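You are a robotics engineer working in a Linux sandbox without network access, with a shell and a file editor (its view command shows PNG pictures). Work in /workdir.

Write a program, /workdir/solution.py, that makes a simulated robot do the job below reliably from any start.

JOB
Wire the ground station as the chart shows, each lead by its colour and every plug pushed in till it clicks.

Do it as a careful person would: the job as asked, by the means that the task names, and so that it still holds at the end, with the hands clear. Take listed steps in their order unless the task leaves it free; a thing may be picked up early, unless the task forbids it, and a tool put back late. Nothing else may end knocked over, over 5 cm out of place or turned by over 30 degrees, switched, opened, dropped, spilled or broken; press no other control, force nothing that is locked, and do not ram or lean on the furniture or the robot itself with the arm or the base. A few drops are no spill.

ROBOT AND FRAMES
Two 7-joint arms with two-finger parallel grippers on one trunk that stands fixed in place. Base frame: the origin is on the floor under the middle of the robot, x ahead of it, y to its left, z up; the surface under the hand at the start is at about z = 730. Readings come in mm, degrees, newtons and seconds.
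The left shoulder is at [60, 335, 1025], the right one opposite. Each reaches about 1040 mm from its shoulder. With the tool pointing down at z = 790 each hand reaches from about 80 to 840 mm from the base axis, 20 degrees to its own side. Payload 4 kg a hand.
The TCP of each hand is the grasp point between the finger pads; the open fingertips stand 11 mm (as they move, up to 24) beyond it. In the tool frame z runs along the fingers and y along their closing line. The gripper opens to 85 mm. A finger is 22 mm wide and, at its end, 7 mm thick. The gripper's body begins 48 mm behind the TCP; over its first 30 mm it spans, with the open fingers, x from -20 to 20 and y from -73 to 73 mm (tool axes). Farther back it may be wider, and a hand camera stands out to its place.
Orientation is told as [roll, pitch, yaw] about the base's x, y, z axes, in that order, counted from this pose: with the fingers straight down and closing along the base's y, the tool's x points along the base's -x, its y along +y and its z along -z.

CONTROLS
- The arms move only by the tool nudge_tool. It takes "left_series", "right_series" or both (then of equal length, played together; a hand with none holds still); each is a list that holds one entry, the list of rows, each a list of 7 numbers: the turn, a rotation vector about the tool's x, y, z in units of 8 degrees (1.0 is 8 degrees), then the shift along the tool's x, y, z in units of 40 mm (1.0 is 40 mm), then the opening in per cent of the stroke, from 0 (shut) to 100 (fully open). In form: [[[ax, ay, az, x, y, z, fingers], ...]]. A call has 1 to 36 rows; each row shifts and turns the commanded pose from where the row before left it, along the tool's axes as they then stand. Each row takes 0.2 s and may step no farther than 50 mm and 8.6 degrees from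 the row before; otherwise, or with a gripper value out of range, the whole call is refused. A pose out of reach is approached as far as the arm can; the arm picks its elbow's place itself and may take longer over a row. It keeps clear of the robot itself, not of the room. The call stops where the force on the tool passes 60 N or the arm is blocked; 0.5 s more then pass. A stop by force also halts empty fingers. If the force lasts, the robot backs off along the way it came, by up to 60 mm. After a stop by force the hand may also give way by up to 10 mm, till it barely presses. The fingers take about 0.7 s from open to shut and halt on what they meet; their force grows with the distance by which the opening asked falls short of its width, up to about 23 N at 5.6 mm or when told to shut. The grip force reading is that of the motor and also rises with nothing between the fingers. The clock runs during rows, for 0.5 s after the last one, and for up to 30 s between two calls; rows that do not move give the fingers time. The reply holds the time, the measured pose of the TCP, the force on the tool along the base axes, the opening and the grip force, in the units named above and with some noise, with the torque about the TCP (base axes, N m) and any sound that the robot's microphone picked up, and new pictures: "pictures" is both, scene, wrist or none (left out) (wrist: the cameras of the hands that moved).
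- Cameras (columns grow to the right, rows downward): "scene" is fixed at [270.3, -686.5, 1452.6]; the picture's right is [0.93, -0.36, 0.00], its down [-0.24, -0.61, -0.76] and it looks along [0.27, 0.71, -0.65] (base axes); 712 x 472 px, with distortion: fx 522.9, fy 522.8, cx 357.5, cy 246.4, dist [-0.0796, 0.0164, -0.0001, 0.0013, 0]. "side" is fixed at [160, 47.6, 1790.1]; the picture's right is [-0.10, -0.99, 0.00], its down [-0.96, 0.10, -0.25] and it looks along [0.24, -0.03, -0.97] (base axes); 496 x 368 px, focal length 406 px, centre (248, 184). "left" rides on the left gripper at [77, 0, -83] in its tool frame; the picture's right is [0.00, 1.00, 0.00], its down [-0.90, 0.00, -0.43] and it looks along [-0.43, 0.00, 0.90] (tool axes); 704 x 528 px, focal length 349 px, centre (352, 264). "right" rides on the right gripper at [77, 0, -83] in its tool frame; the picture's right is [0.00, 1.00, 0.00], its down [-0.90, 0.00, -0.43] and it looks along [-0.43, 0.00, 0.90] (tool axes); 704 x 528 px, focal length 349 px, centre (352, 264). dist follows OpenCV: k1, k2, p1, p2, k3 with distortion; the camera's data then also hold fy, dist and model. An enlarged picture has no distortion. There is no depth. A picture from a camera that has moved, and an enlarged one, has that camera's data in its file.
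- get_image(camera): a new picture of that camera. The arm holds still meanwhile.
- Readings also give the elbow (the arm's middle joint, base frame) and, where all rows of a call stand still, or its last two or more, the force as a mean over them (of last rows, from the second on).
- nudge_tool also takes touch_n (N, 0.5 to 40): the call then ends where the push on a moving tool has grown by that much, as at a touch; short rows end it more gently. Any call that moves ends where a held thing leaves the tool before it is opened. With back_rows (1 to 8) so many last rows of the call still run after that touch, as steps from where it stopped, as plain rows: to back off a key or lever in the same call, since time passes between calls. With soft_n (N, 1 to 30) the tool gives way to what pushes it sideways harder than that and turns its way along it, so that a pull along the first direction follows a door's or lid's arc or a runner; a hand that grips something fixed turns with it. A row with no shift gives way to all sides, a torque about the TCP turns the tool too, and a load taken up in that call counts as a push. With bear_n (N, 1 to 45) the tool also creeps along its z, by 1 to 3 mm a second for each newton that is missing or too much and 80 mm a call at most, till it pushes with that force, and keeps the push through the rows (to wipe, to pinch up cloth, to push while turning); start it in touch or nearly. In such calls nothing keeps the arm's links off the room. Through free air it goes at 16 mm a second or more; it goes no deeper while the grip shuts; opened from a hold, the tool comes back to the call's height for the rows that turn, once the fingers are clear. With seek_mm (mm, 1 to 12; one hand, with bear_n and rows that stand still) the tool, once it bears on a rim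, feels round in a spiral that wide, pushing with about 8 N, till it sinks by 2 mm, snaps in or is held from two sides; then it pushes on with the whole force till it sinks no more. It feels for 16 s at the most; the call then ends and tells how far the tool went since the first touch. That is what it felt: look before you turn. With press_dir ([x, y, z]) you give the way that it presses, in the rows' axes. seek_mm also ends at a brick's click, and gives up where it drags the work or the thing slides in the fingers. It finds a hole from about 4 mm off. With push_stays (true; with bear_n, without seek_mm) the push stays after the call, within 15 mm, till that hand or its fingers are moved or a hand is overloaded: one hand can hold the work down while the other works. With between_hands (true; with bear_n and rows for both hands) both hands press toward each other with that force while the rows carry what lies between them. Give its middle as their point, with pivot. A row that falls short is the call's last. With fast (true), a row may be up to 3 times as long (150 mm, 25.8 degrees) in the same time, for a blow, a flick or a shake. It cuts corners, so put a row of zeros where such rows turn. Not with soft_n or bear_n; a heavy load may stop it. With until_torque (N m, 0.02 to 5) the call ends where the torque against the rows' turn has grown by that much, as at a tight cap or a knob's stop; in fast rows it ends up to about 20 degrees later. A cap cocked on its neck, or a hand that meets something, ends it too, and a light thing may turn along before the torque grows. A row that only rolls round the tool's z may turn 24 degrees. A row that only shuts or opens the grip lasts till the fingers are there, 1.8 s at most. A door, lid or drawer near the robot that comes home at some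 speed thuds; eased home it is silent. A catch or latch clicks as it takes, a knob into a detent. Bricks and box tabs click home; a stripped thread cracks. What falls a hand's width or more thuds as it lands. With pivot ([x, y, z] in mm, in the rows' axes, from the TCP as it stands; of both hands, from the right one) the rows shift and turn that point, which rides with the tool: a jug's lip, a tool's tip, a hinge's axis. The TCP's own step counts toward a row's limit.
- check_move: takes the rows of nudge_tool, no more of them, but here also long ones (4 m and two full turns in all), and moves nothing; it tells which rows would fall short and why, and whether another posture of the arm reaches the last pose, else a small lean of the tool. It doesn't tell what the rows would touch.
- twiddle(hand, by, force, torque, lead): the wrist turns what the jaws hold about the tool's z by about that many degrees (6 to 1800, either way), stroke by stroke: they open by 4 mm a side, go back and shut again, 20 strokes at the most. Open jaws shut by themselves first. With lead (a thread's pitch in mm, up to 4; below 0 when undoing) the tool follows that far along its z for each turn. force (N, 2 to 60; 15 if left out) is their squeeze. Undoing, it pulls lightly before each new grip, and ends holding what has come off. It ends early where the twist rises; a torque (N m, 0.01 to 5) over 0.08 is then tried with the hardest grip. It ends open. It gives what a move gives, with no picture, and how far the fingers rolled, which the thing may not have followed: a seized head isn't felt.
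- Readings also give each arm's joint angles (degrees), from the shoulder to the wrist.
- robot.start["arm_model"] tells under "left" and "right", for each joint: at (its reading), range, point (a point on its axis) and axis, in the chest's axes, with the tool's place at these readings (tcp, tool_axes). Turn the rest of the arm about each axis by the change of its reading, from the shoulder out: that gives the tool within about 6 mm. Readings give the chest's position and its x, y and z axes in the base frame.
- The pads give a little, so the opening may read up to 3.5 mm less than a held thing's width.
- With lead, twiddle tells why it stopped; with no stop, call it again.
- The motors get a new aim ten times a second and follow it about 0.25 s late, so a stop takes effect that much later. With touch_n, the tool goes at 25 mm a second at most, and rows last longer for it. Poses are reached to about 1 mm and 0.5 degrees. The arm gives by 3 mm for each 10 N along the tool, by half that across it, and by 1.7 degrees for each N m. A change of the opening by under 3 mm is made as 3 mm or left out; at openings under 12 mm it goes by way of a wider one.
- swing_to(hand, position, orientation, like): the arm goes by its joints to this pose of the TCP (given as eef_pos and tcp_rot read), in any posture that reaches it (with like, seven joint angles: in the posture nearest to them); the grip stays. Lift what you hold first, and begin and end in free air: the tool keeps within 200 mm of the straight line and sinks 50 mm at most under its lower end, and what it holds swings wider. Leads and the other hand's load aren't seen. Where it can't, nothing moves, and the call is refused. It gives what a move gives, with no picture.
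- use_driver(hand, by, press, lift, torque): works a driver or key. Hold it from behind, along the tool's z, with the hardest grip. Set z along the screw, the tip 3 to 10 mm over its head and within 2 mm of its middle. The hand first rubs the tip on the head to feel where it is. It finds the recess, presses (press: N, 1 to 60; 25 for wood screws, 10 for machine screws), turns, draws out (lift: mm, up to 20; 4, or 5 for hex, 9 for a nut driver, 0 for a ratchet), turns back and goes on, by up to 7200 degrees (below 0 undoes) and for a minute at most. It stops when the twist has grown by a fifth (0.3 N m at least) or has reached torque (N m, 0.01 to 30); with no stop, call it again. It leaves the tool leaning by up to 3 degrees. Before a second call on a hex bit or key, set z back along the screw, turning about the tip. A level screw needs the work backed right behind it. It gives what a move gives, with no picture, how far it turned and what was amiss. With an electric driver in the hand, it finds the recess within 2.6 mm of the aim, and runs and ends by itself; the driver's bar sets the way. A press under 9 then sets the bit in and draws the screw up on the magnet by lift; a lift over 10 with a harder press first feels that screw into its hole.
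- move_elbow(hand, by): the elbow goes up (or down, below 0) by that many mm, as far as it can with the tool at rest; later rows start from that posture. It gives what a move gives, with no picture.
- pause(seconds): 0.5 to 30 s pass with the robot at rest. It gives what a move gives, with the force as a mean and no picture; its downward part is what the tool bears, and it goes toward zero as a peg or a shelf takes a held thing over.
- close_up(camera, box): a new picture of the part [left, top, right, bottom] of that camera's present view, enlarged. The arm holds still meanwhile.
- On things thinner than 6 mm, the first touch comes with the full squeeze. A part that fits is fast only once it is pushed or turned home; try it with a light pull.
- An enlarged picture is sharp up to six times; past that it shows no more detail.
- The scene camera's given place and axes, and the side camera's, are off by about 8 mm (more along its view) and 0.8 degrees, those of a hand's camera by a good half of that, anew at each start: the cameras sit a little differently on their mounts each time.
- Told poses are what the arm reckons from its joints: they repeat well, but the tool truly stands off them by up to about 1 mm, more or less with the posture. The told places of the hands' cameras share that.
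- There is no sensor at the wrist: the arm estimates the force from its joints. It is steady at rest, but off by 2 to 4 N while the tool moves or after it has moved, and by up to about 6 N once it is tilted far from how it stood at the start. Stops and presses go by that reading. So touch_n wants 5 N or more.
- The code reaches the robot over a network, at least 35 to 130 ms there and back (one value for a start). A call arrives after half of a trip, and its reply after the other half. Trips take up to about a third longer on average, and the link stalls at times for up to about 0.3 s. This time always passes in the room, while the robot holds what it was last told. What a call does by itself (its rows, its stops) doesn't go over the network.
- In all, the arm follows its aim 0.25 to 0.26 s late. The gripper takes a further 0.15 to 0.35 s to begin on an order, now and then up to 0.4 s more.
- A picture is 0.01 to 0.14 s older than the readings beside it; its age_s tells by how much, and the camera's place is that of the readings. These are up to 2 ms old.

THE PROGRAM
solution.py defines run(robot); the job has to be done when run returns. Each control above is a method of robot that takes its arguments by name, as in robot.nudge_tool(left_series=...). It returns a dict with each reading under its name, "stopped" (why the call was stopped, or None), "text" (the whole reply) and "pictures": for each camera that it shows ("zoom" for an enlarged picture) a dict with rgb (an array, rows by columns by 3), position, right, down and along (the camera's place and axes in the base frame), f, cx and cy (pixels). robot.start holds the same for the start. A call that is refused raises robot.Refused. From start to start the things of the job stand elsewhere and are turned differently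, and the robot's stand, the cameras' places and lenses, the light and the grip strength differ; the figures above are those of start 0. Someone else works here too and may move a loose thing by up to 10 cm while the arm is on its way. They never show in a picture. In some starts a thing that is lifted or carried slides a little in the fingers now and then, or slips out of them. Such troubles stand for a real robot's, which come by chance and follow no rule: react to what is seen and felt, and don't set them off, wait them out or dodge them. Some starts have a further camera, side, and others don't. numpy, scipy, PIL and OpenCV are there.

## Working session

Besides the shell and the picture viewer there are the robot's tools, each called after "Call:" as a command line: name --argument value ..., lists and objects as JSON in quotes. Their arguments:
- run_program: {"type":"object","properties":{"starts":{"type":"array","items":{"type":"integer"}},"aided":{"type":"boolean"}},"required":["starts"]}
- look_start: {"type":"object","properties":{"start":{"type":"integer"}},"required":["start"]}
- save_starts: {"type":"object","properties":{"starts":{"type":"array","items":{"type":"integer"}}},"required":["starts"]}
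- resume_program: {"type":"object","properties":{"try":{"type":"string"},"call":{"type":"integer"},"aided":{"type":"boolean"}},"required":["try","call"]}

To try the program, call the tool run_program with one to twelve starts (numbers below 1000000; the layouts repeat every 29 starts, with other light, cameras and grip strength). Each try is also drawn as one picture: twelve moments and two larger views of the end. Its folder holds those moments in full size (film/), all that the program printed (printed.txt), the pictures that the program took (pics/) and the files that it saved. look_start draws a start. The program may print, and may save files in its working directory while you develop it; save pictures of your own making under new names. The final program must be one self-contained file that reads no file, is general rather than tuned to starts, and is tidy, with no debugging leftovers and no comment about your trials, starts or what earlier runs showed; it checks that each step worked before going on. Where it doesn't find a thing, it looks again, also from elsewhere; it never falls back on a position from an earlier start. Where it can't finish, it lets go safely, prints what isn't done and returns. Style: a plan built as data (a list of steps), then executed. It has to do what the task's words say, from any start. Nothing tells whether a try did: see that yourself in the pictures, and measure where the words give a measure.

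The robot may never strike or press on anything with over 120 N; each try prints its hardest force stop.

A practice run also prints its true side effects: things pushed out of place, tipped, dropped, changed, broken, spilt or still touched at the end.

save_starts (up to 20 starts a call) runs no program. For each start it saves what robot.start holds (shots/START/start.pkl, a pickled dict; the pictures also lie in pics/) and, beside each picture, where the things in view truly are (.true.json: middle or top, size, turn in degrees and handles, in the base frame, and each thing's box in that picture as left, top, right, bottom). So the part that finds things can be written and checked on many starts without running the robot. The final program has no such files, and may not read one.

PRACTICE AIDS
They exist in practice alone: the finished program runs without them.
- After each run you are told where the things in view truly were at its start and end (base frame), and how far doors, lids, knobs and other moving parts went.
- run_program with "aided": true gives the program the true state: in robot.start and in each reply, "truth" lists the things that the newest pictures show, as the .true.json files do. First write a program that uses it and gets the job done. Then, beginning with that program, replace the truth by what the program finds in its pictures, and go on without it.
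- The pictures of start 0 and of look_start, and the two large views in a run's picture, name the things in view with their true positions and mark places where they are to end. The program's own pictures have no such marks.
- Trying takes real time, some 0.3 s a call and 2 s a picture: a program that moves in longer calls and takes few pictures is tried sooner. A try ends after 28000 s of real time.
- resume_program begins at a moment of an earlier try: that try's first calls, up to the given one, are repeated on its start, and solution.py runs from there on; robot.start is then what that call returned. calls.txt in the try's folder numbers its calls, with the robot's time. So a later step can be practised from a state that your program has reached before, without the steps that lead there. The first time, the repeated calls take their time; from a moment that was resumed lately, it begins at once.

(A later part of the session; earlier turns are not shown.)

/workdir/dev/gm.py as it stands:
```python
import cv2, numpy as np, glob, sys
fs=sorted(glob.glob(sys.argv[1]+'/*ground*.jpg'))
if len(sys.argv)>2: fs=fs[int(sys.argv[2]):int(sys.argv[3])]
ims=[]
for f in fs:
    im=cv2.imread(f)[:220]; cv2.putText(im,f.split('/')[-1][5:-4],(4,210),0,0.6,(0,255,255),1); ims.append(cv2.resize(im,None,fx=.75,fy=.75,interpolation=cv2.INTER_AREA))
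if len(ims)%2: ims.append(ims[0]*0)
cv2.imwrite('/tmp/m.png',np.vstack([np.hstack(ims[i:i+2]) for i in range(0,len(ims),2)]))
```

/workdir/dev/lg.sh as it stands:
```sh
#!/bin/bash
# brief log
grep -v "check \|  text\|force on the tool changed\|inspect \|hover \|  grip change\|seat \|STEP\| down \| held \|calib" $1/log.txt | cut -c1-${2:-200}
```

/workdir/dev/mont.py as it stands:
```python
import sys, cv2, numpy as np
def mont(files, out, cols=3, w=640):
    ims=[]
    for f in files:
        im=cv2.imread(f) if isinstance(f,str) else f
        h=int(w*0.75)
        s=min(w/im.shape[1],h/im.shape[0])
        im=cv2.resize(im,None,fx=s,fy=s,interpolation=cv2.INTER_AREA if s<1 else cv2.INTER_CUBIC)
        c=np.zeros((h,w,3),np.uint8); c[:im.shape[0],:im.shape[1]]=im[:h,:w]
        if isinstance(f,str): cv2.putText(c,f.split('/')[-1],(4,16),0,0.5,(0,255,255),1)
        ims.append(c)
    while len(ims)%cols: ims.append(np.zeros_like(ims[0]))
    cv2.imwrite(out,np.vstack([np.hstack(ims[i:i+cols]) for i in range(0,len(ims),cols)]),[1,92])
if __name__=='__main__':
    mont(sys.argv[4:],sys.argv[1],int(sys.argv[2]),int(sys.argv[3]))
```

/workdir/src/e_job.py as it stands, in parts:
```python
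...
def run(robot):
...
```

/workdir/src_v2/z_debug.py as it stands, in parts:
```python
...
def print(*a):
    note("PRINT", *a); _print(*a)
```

```bash
cd /workdir && dev/lg.sh runs/011_start12 190 | grep -v "places\| press 2\|touch" | head -150
```

```text
[ 18    14] frame [625.  251.3 730.1] -0.05
[ 24    22] ends [('y', ' AV IN', 20, {'white': 103.0}), ('y', 'AV OUT', 19, {'white': 86.0}), ('r', 'r 12 V', 20, {'white': 107.0}), ('r', ' OUT A', 19, {'white': 93.0}), ('b', ' OUT B', 29
[ 27    30] move right lean -30.00 yaw 12.72 cost 6.35 open 34 None
[ 37    55] PRINT wire_next_plug: the white plug has slipped in the fingers
[ 43    62] ends [('y', ' AV IN', 0, {}), ('y', 'AV OUT', -1, {}), ('r', 'r 12 V', 20, {'white': 173.0}), ('r', ' OUT A', 19, {'white': 115.0}), ('b', ' OUT B', 20, {'white': 46.0}), ('b', '
[ 46    69] move left lean -25.00 yaw 27.37 cost -1.25 open 26 None
[ 61    95] WIRED receiver AV OUT False
[ 65   101] gap receiver AV OUT 4.75 [607.0, 80.0, 770.0]
[ 66   101] move left lean -3.00 yaw 0.00 cost -1.25 open 21 None
[ 72   111] regrip True 8.80
[ 73   114]   reply  snap
[ 73   114] push [ 8.8 -1.2  0.2] [-24.6   6.1   4.1] 8.80
[ 78   122] gap receiver AV OUT -1.00 [613.0, 80.0, 770.0]
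[ 84   128] ends [('y', ' AV IN', -8, {}), ('r', 'r 12 V', 20, {'white': 173.0}), ('r', ' OUT A', 19, {'white': 115.0}), ('b', ' OUT B', 20, {'white': 45.0}), ('b', 'r 12 V', 19, {'white': 2
[ 87   134] move left lean -25.00 yaw 60.83 cost -1.19 open 26 None
[108   170] WIRED recorder AV IN False
[112   176] gap recorder AV IN 4.25 [608.0, 190.0, 770.0]
[113   176] move left lean -25.00 yaw 0.00 cost -1.25 open 26 None
[117   184] regrip False 13.20
[118   187]   reply  snap
[118   187] push [ 6.  -0.6  0.1] [-22.    1.8   3.9] 13.20
[123   196] gap recorder AV IN -1.00 [613.0, 190.0, 770.0]
[129   201] ends [('r', 'r 12 V', 20, {'white': 172.0}), ('r', ' OUT A', 19, {'white': 112.0}), ('b', ' OUT B', 20, {'white': 46.0}), ('b', 'r 12 V', 19, {'white': 274.0}), ('w', 'SCREEN', 6
[132   207] move left lean -16.00 yaw 23.99 cost 6.27 open 34 None
[155   250] WIRED recorder SCREEN False
[159   256] gap recorder SCREEN 3.75 [605.0, 253.0, 770.0]
[160   256] move left lean -3.00 yaw 0.00 cost -1.25 open 21 None
[166   265] regrip True 8.80
[167   268]   reply  snap
[167   268] push [ 7.7 -0.9 -0.3] [-29.4   1.7   2.7] 8.80
[172   276] gap recorder SCREEN -0.25 [610.0, 250.0, 771.0]
[178   281] ends [('r', 'r 12 V', 20, {'white': 163.0}), ('r', ' OUT A', 19, {'white': 100.0}), ('b', ' OUT B', 216, {'white': 41.0}), ('b', 'r 12 V', 19, {'white': 279.0}), ('w', ' VIDEO', 
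[181   288] move right lean -30.00 yaw -7.11 cost 6.35 open 34 None
[193   308]   reply  snap
[194   310] WIRED monitor VIDEO True
[198   317] gap monitor VIDEO -0.75 [611.0, -360.0, 770.0]
[204   322] ends [('r', 'r 12 V', 0, {'white': 163.0}), ('r', ' OUT A', -1, {'white': 111.0}), ('b', ' OUT B', 100, {'white': 43.0}), ('b', 'r 12 V', -1, {'white': 276.0})] -> battery OUT A
[207   329] move right lean -25.00 yaw -16.90 cost -1.25 open 26 None
[222   356] WIRED battery OUT A False
[226   362] gap battery OUT A 4.25 [606.0, -95.0, 770.0]
[227   362] move right lean -3.00 yaw 0.00 cost -1.25 open 21 None
[233   371] regrip True 8.80
[234   374] push [ 4.4  0.6 -2.7] [-29.4  -4.8   2.5] 8.80
[239   382] gap battery OUT A 4.00 [607.0, -95.0, 769.0]
[240   382] move right lean -3.00 yaw 0.00 cost -1.25 open 21 None
[246   392] regrip True 8.80
[247   395] push [ 3.9  0.1 -1.7] [-3.1 -0.2  2.4] 8.80
[251   400] gap battery OUT A 4.25 [606.0, -96.0, 769.0]
[252   400] move right lean -3.00 yaw 0.00 cost -1.25 open 21 None
[258   410] regrip True 8.80
[259   412] push [ 4.   0.1 -1.8] [-2.  -0.5 -0.2] 8.80
[263   418] gap battery OUT A 4.50 [606.0, -96.0, 769.0]
[263   418] PRINT wire_next_plug: the plug at battery OUT A did not click
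[269   424] ends [('r', 'r 12 V', -8, {}), ('b', ' OUT B', 100, {'white': 41.0}), ('b', 'r 12 V', -1, {'white': 280.0})] -> receiver 12 V
[272   429] move left lean -25.00 yaw 28.69 cost -0.63 open 26 None
[287   455] WIRED receiver 12 V False
[291   461] gap receiver 12 V 4.00 [605.0, 20.0, 770.0]
[292   461] move left lean -25.00 yaw 0.00 cost -0.53 open 26 None
[298   471] regrip False 13.20
[299   473]   reply  snap
[299   473] push [ 5.6 -1.   0.7] [-22.2   5.    1.5] 13.20
[304   482] gap receiver 12 V -1.75 [611.0, 20.0, 770.0]
[310   488] ends [('b', ' OUT B', 100, {'white': 42.0}), ('b', 'r 12 V', -1, {'white': 278.0})] -> monitor 12 V
[313   494] move right lean -30.00 yaw -27.03 cost 9.64 open 26 None
[328   527] WIRED monitor 12 V False
[332   533] gap monitor 12 V 4.00 [606.0, -290.0, 769.0]
[333   533] move right lean -22.00 yaw 0.00 cost 2.75 open 21 None
[339   543] regrip True 8.80
[340   546] push [ 5.  -0.5 -4.4] [-30.1  -0.1  -0.5] 8.80
[345   554] gap monitor 12 V 4.00 [606.0, -290.0, 768.0]
[346   554] move right lean -22.00 yaw 0.00 cost 2.75 open 21 None
[352   564] regrip True 8.80
[353   567] push [ 4.6  0.3 -4.6] [-30.8  -0.1  -1.1] 8.80
[359   576] gap monitor 12 V 4.00 [605.0, -291.0, 770.0]
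[360   576] move right lean -22.00 yaw 0.00 cost 2.75 open 21 None
[366   586] regrip True 8.80
[367   589]   reply  snap
[367   589] push [ 8.6 -0.7 -2.1] [-23.1  -0.2  -0.5] 8.80
[372   597] gap monitor 12 V -0.50 [611.0, -290.0, 769.0]
[378   602] ends [('b', ' OUT B', 17, {'white': 47.0})] -> battery OUT B
[381   607] move right lean -10.00 yaw 53.51 cost 25.40 open 26 [ -80.  -405.     6.5]
[388   625] PRINT wire_next_plug: the fingers do not hold the blue plug
[394   630] ends [('b', ' OUT B', 29, {'white': 52.0})] -> battery OUT B
[397   635] move right lean -10.00 yaw 57.13 cost 26.35 open 26 [ -80.  -405.     6.5]
[403   660]   reply  thud
[405   663] PRINT wire_next_plug: the fingers do not hold the blue plug
[411   670] ends [('b', ' OUT B', 16, {'white': 77.0})] -> battery OUT B
[414   675] move right lean -25.00 yaw 20.59 cost -1.25 open 26 None
[429   702] WIRED battery OUT B False
[433   708] gap battery OUT B 5.00 [605.0, -156.0, 769.0]
[434   708] move right lean -25.00 yaw 0.00 cost -1.25 open 26 None
[440   718] regrip False 12.80
[441   720]   reply  snap
[441   720] push [ 6.1 -0.9  0.8] [-20.7  -3.7   4.7] 13.20
[446   728] gap battery OUT B 0.00 [610.0, -155.0, 769.0]
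[452   733] PRINT wire_next_plug: no loose plug was found
[458   738] PRINT wire_next_plug: no loose plug was found
[464   745] PRINT wire_next_plug: no loose plug was found
[470   751] PRINT wire_next_plug: no loose plug was found
[476   757] PRINT wire_next_plug: no loose plug was found
[482   763] PRINT wire_next_plug: no loose plug was found
[483   767] PRINT Not done, no plug is home at: battery OUT A
[483   767] cpu 63.50
```

```bash
cd /workdir && dev/lg.sh runs/011_start26 170 | grep -v "ends\|places\| press 2\|touch" | head -150; python3 dev/gm.py runs/011_start12
```

```text
[ 18    16] frame [474.  350.2 730.8] -0.03
[ 27    31] move left lean -25.00 yaw 22.22 cost -1.25 open 26 None
[ 42    59] WIRED receiver 12 V False
[ 46    65] gap receiver 12 V 3.00 [456.0, 120.0, 770.0]
[ 47    65] move left lean -3.00 yaw 0.00 cost -1.25 open 21 None
[ 51    73] regrip True 8.80
[ 52    76]   reply  snap
[ 52    76] push [ 5.5 -0.1  0.7] [-28.5   1.5   1.2] 8.80
[ 57    83] gap receiver 12 V -2.00 [461.0, 120.0, 770.0]
[ 66    96] move left lean -25.00 yaw -27.49 cost -0.26 open 26 None
[ 81   122] WIRED battery OUT A False
[ 85   128] gap battery OUT A 2.75 [456.0, 5.0, 770.0]
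[ 86   128] move left lean -25.00 yaw 0.00 cost -0.13 open 26 None
[ 92   138] regrip False 13.30
[ 93   140]   reply  snap
[ 93   140] push [ 5.6 -0.1  0.2] [-17.7   4.8   2.6] 13.30
[ 98   149] gap battery OUT A -1.75 [461.0, 5.0, 770.0]
[116   167] move left lean -25.00 yaw -6.40 cost 1.59 open 26 None
[131   198] WIRED battery OUT B False
[138   213] gap battery OUT B 4.25 [456.0, -55.0, 770.0]
[139   213] move right lean -3.00 yaw 0.00 cost -1.25 open 21 None
[145   222] regrip True 8.80
[146   225]   reply  snap
[146   225] push [6.6 0.1 1.2] [-28.9  -4.4   0. ] 8.80
[151   233] gap battery OUT B -1.00 [461.0, -55.0, 770.0]
[164   249] move left lean -30.00 yaw -60.15 cost 12.03 open 26 None
[180   281] WIRED monitor 12 V False
[184   289] gap monitor 12 V 4.50 [455.0, -189.0, 769.0]
[185   289] move right lean -30.00 yaw 0.00 cost 6.45 open 26 None
[191   298] regrip False 13.30
[192   301]   reply  snap
[192   301] push [ 6.9 -0.3  1.6] [-22.6  -2.3   5.3] 13.30
[197   309] gap monitor 12 V -0.50 [460.0, -190.0, 769.0]
[207   325] move left lean -30.00 yaw -20.44 cost 13.54 open 34 None
[222   354] WIRED monitor VIDEO False
[226   363] gap monitor VIDEO 5.00 [455.0, -260.0, 769.0]
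[227   363] move right lean -22.00 yaw 0.00 cost 6.43 open 21 None
[233   373] regrip True 8.80
[234   376]   reply  snap
[234   376] push [ 7.6  0.1 -0.5] [-27.6  -2.5   0.7] 8.80
[239   383] gap monitor VIDEO -0.75 [460.0, -260.0, 770.0]
[248   394] move left lean -16.00 yaw 132.56 cost 6.15 open 34 None
[263   424] WIRED recorder SCREEN False
[267   430] gap recorder SCREEN 3.75 [455.0, 350.0, 771.0]
[268   430] move left lean -16.00 yaw 0.00 cost 0.75 open 34 None
[274   440] regrip False 20.60
[275   442]   reply  snap
[275   442] push [ 6.  -0.1  0.8] [-19.7   1.2   2.5] 20.60
[280   450] gap recorder SCREEN -1.25 [460.0, 350.0, 771.0]
[307   475] move left lean -6.00 yaw -1.70 cost 7.54 open 26 None
[322   503] WIRED receiver AV OUT False
[326   509] gap receiver AV OUT 3.75 [458.0, 180.0, 769.0]
[327   509] move left lean -25.00 yaw 0.00 cost -1.25 open 26 None
[333   518] regrip False 13.30
[334   521]   reply  snap
[334   521] push [ 4.5 -0.   0.8] [-19.    0.8   3.6] 12.90
[339   529] gap receiver AV OUT -1.25 [463.0, 180.0, 770.0]
[348   539] move left lean -10.00 yaw 43.78 cost 27.07 open 26 [-60.  -60.    6.5]
[365   573] move left lean -16.00 yaw 23.39 cost 1.31 open 26 None
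[380   599] WIRED recorder AV IN False
[384   605] gap recorder AV IN 4.25 [457.0, 290.0, 769.0]
[385   605] move left lean -3.00 yaw 0.00 cost -1.25 open 21 None
[391   614] regrip True 8.80
[392   617]   reply  snap
[392   617] push [7.  0.5 0.3] [-26.2  -2.8   2.2] 8.80
[397   625] gap recorder AV IN -1.25 [463.0, 290.0, 770.0]
[399   626] gap recorder SCREEN -0.75 [460.0, 349.0, 770.0]
[401   628] gap recorder AV IN -1.00 [463.0, 290.0, 770.0]
[403   630] gap receiver AV OUT -2.00 [463.0, 180.0, 770.0]
[404   630] move left lean -25.00 yaw 0.00 cost -1.25 open 26 None
[410   640] regrip False 13.30
[411   642] push [-0.  -0.3  0.6] [-20.    1.8   5.1] 13.30
[416   649] gap receiver AV OUT -1.75 [463.0, 180.0, 770.0]
[418   651] gap receiver 12 V -2.00 [461.0, 120.0, 770.0]
[420   652] gap battery OUT A -2.00 [461.0, 5.0, 770.0]
[422   656] gap battery OUT B -1.00 [461.0, -55.0, 770.0]
[424   658] gap monitor 12 V -0.25 [460.0, -190.0, 769.0]
[426   659] gap monitor VIDEO -1.00 [460.0, -260.0, 770.0]
[427   662] PRINT All leads are wired.
[427   662] cpu 50.74
```

View /tmp/m.png

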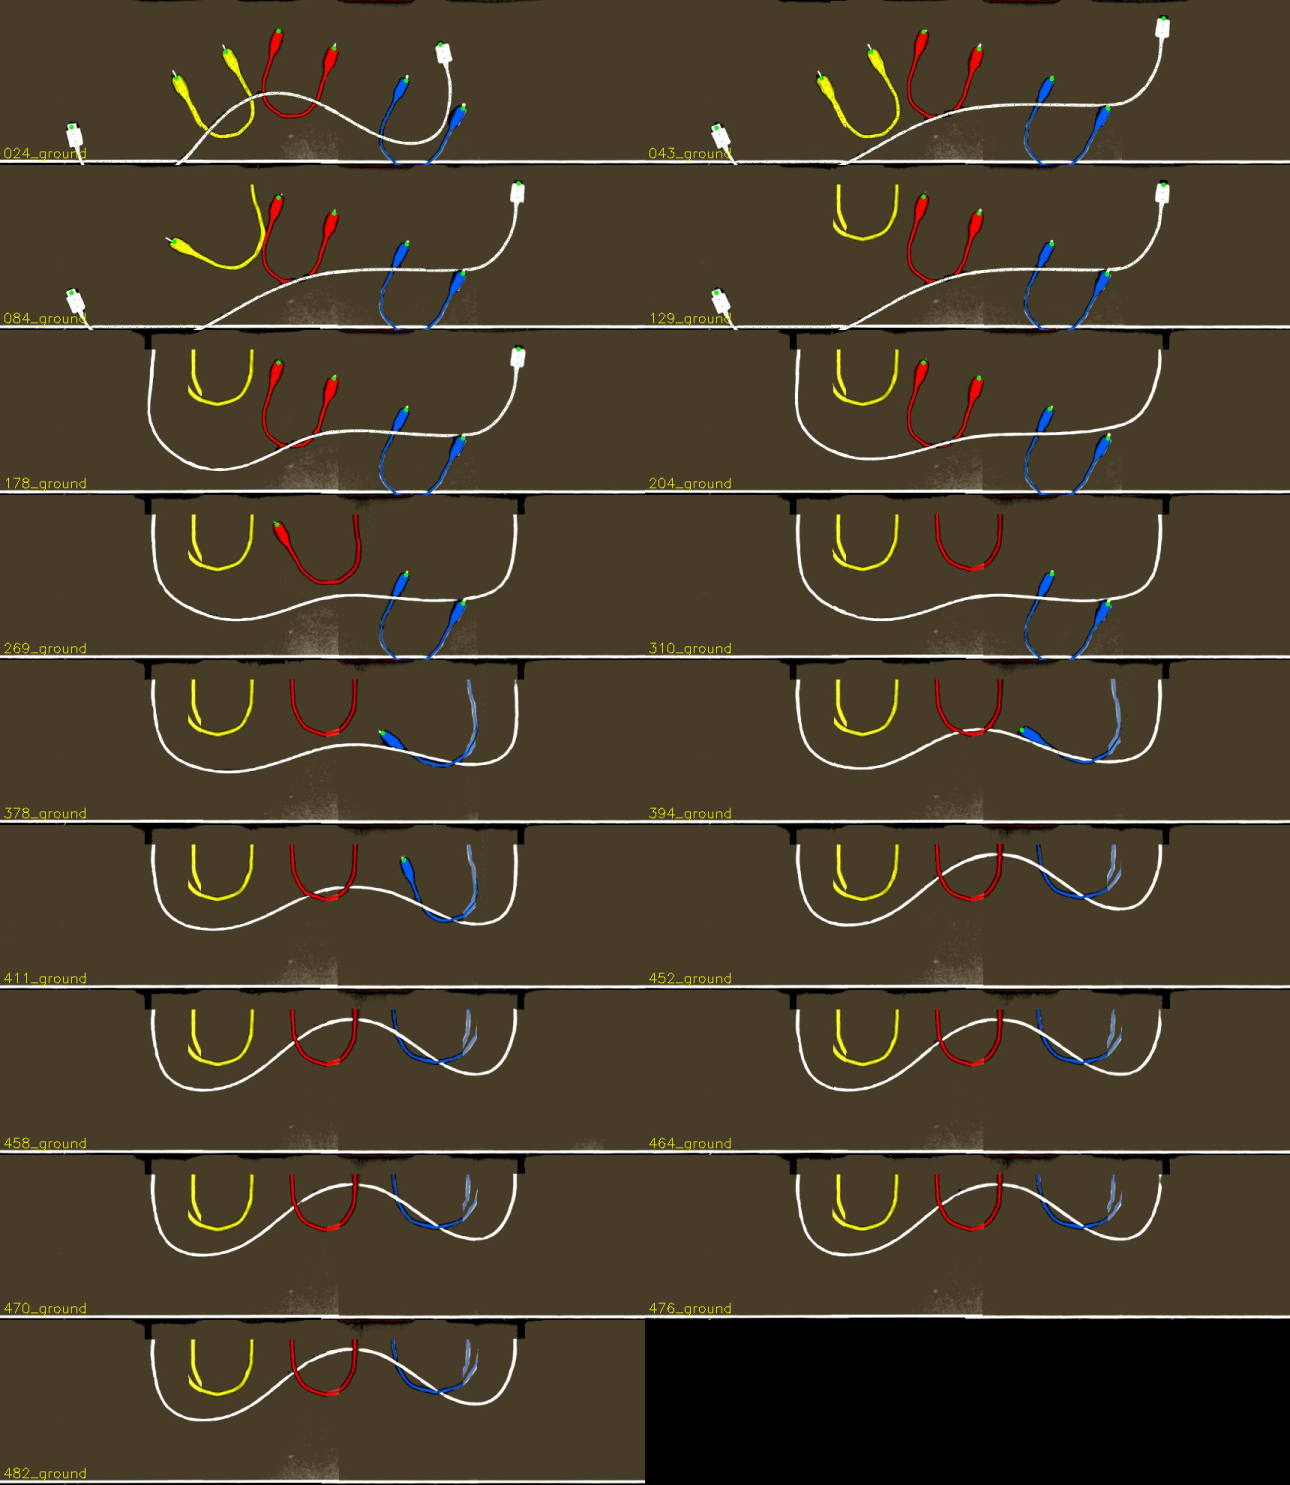

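```bash
cd /workdir && awk -F'[][ ]+' '($2>=26 && $2<=40) || ($2>=378 && $2<=416)' runs/011_start12/log.txt | grep -v "  text\|check " | cut -c1-220; ls runs/011_start12/d*.jpg | awk -F_ '$3+0<45 || ($3+0>377 && $3+0<416)'; grep -n "" runs/011_start12/calls.txt | sed -n '382,406p' | cut -c1-200
```

```text
[ 26    30] inspect white [ -91.1 -487.3    7.4] [-0.4  0.3 12.7] score 0.97 share 0.86 err [-0.9  1.   1.5] -0 tilt 90
[ 26    30] places [(0.0, 18.0, 0.0, 34.0, 0.0, 0.0), (1.8, 15.0, 0.0, 34.0, 0.0, 0.0)]
[ 27    30] move right lean -30.00 yaw 12.72 cost 6.35 open 34 None
[ 30    35] hover white [ -91.1 -487.5    7.5] [-1.2  0.8 12.8] score 0.00 share 0.95 err [-1.   0.8  1.6] -0 tilt 90
[ 32    39] down [0.  0.5 0. ] 21.20 21.60
[ 34    49] held white [ -35.5 -608.3   37. ] [-0.1 -4.4  0.1] score 0.00 share 0.32 err [-0.4  2.1  4.1] -1 tilt 91
[ 34    49]   grip change [0.8 1.8 2.5] [-0.2 -4.5 -0. ] socket [0.  0.1 0.5]
[ 37    55] PRINT wire_next_plug: the white plug has slipped in the fingers
[ 37    55] STEP wire_next_plug
[378   602] ends [('b', ' OUT B', 17, {'white': 47.0})] -> battery OUT B
[380   607] inspect blue [-132.7 -398.8    6.7] [-1.6  0.6 53.5] score 0.98 share 1.00 err [-1.   1.7  0.8] -1 tilt 90
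[380   607] places [(24.0, 18.0, 0.0, 26.0, 4.0, 0.0), (25.8, 15.0, 0.0, 26.0, 4.0, 0.0)]
[381   607] move right lean -10.00 yaw 53.51 cost 25.40 open 26 [ -80.  -405.     6.5]
[384   615] hover blue [-132.3 -398.5    6.2] [-2.4 -2.3 53.9] score 0.00 share 0.99 err [-0.6  2.   0.3] -0 tilt 90
[386   620] down [ 2.1 -1.4  5.6] 0.00 12.10
[388   625] PRINT wire_next_plug: the fingers do not hold the blue plug
[388   625] STEP wire_next_plug
[394   630] ends [('b', ' OUT B', 29, {'white': 52.0})] -> battery OUT B
[396   635] inspect blue [-125.  -391.1    6.7] [-2.4  0.3 57.1] score 0.97 share 1.00 err [-0.2  1.3  0.7] 0 tilt 90
[396   635] places [(24.0, 18.0, 0.0, 26.0, 4.0, 0.0), (25.8, 15.0, 0.0, 26.0, 4.0, 0.0)]
[397   635] move right lean -10.00 yaw 57.13 cost 26.35 open 26 [ -80.  -405.     6.5]
[400   644] hover blue [-125.2 -390.7    6.4] [ 1.3  0.4 57.4] score 0.00 share 0.93 err [-0.5  1.8  0.5] 0 tilt 90
[402   653] down [ 0.  -0.   1.4] 13.20 21.80
[403   660]   reply  thud
[405   663] PRINT wire_next_plug: the fingers do not hold the blue plug
[405   663] STEP wire_next_plug
[411   670] ends [('b', ' OUT B', 16, {'white': 77.0})] -> battery OUT B
[413   675] inspect blue [ -73.3 -426.9    6.7] [-0.5  0.5 20.6] score 0.99 share 1.00 err [-0.6  1.5  0.8] -0 tilt 90
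[413   675] places [(0.0, 18.0, 0.0, 26.0, 0.0, 0.0), (1.8, 15.0, 0.0, 26.0, 0.0, 0.0)]
[414   675] move right lean -25.00 yaw 20.59 cost -1.25 open 26 None
runs/011_start12/d001_024_ground.jpg
runs/011_start12/d002_026_inspect_white.jpg
runs/011_start12/d003_030_hover_white.jpg
runs/011_start12/d004_034_held_white.jpg
runs/011_start12/d005_043_ground.jpg
runs/011_start12/d035_378_ground.jpg
runs/011_start12/d036_380_inspect_blue.jpg
runs/011_start12/d037_384_hover_blue.jpg
runs/011_start12/d038_394_ground.jpg
runs/011_start12/d039_396_inspect_blue.jpg
runs/011_start12/d040_400_hover_blue.jpg
runs/011_start12/d041_411_ground.jpg
runs/011_start12/d042_413_inspect_blue.jpg
382:382 613.5 s nudge_tool
383:383 615.4 s nudge_tool
384:384 615.4 s close_up
385:385 618.6 s nudge_tool
386:386 620.3 s nudge_tool
387:387 622.3 s nudge_tool
388:388 625.2 s nudge_tool
389:389 627.7 s nudge_tool
390:390 627.7 s get_image
391:391 627.8 s get_image
392:392 630.0 s nudge_tool
393:393 630.0 s get_image
394:394 630.1 s get_image
395:395 635.4 s nudge_tool
396:396 635.5 s close_up
397:397 640.2 s check_move
398:398 642.4 s nudge_tool
399:399 644.3 s nudge_tool
400:400 644.3 s close_up
401:401 646.8 s nudge_tool
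402:402 652.7 s nudge_tool
403:403 659.7 s nudge_tool
404:404 661.3 s nudge_tool
405:405 663.4 s nudge_tool
406:406 666.9 s nudge_tool
```

```bash
cd /workdir && python3 dev/mont.py /tmp/m.png 2 704 runs/011_start12/d004_034_held_white.jpg runs/011_start12/d037_384_hover_blue.jpg runs/011_start12/d039_396_inspect_blue.jpg runs/011_start12/d040_400_hover_blue.jpg; grep -h " held " runs/009*/log.txt runs/010*/log.txt runs/011*/log.txt | awk '{for(i=1;i<=NF;i++) if($i=="share") s=$(i+1); for(i=1;i<=NF;i++) if($i=="held") c=$(i+1); a[c]=a[c]" "s} END{for(k in a) print k,a[k]}'; awk -F'[][ ]+' '($2>=384 && $2<=405)' runs/011_start12/log.txt | grep  "  text" | cut -c1-260
```

```text
red  0.72 0.85 0.74 0.81 0.84 0.76 0.71 0.74 0.82 0.84 0.82 0.70 0.82 0.77 0.84 0.82 0.85 0.81 0.82 0.80
thing  0.75 0.80 0.74
yellow  0.82 0.74 0.68 0.74 0.71 0.82 0.78 0.59 0.78 0.78 0.84 0.78 0.85 0.74 0.67 0.73 0.74 0.73 0.77 0.77 0.80 0.71 0.80
white  0.82 0.78 0.64 0.69 0.69 0.48 0.78 0.73 0.60 0.81 0.81 0.78 0.69 0.85 0.45 0.66 0.63 0.62 0.57 0.63 0.41 0.75 0.63 0.75 0.75 0.81 0.65 0.51 0.72 0.68 0.76 0.82 0.71 0.66 0.32 0.73 0.80 0.78 0.74 0.78
blue  0.70 0.73 0.76 0.91 0.85 0.88 0.85 0.86 0.81 0.78 0.66 0.73 0.74 0.58 0.88 0.79 0.77 0.75 0.79 0.79 0.82 0.84 0.80 0.80 0.80 0.80 0.86 0.84 0.76 0.69
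```

View /tmp/m.png

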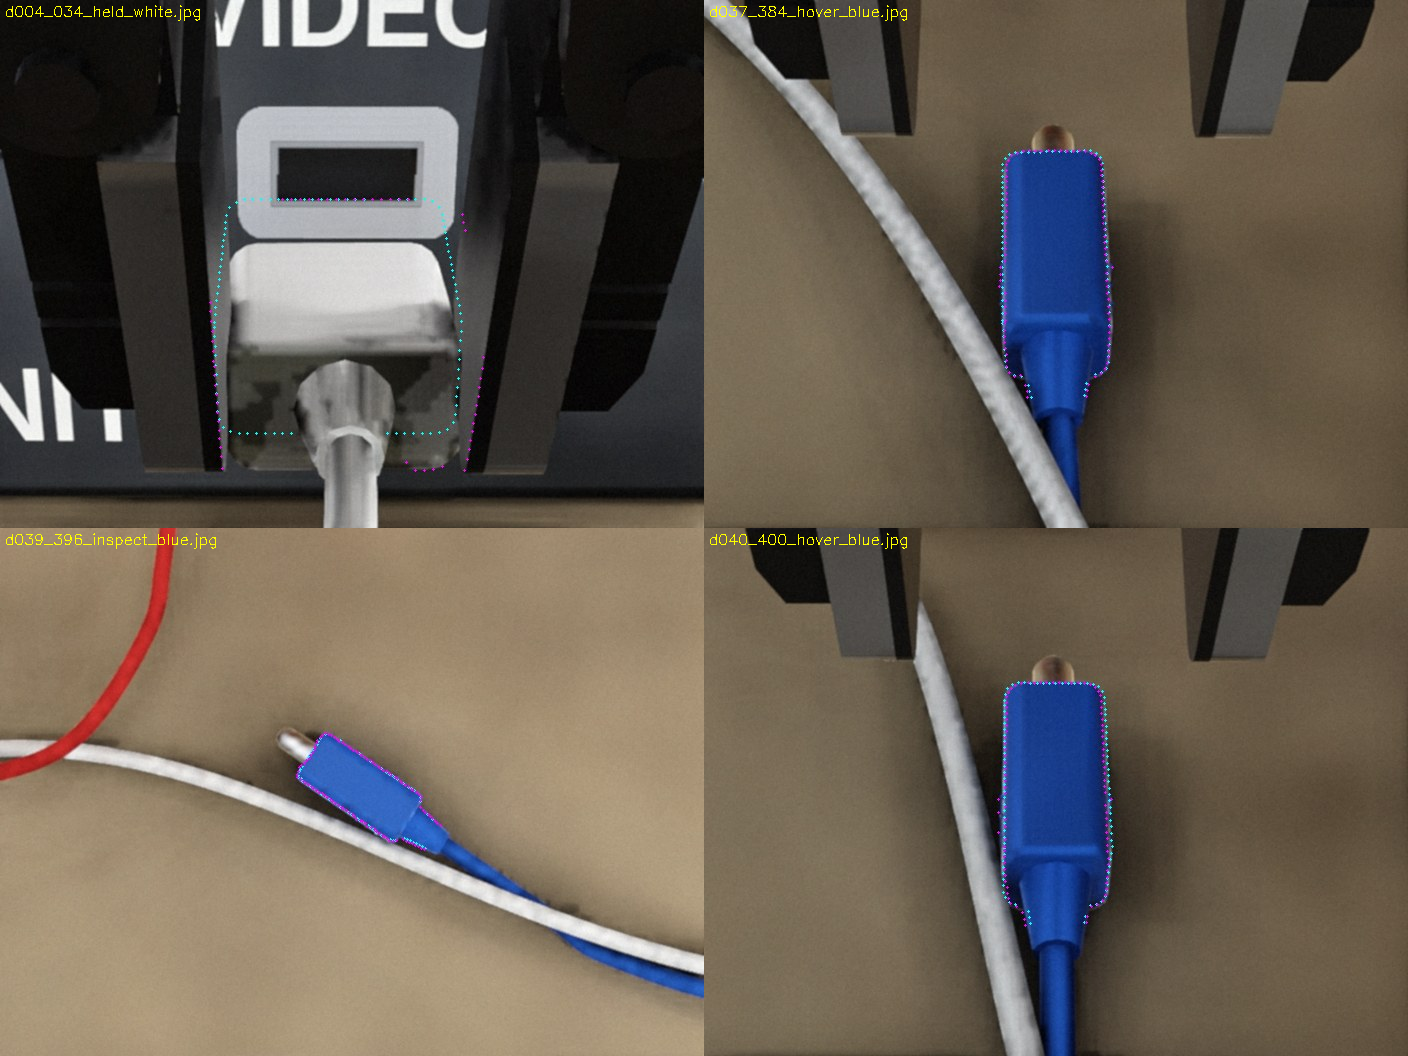

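```bash
cd /workdir && python3 - <<'EOF'
import glob,re,subprocess
L=[]
for r in sorted(glob.glob('runs/009*')+glob.glob('runs/01*')):
    for l in open(r+'/log.txt'):
        m=re.match(r'\[\s*(\d+)\s+\d+\] held white .*share (\S+)',l)
        if m: L.append((float(m[2]),glob.glob(f'{r}/d*_{int(m[1]):03d}_held_white.jpg')[0]))
L.sort(); print(L[:12])
subprocess.run(['python3','dev/mont.py','/tmp/m.png','4','460']+[f for _,f in L[1:13]])
EOF
```

```text
[(0.32, 'runs/011_start12/d004_034_held_white.jpg'), (0.41, 'runs/010_start11/d060_608_held_white.jpg'), (0.45, 'runs/010_start11/d021_194_held_white.jpg'), (0.48, 'runs/009_start12/d016_102_held_white.jpg'), (0.51, 'runs/010_start26/d052_560_held_white.jpg'), (0.57, 'runs/010_start11/d028_235_held_white.jpg'), (0.6, 'runs/009_start25/d016_106_held_white.jpg'), (0.62, 'runs/010_start11/d024_216_held_white.jpg'), (0.63, 'runs/010_start11/d023_208_held_white.jpg'), (0.63, 'runs/010_start11/d052_519_held_white.jpg'), (0.63, 'runs/010_start26/d026_280_held_white.jpg'), (0.64, 'runs/009_start11/d013_090_held_white.jpg')]
```

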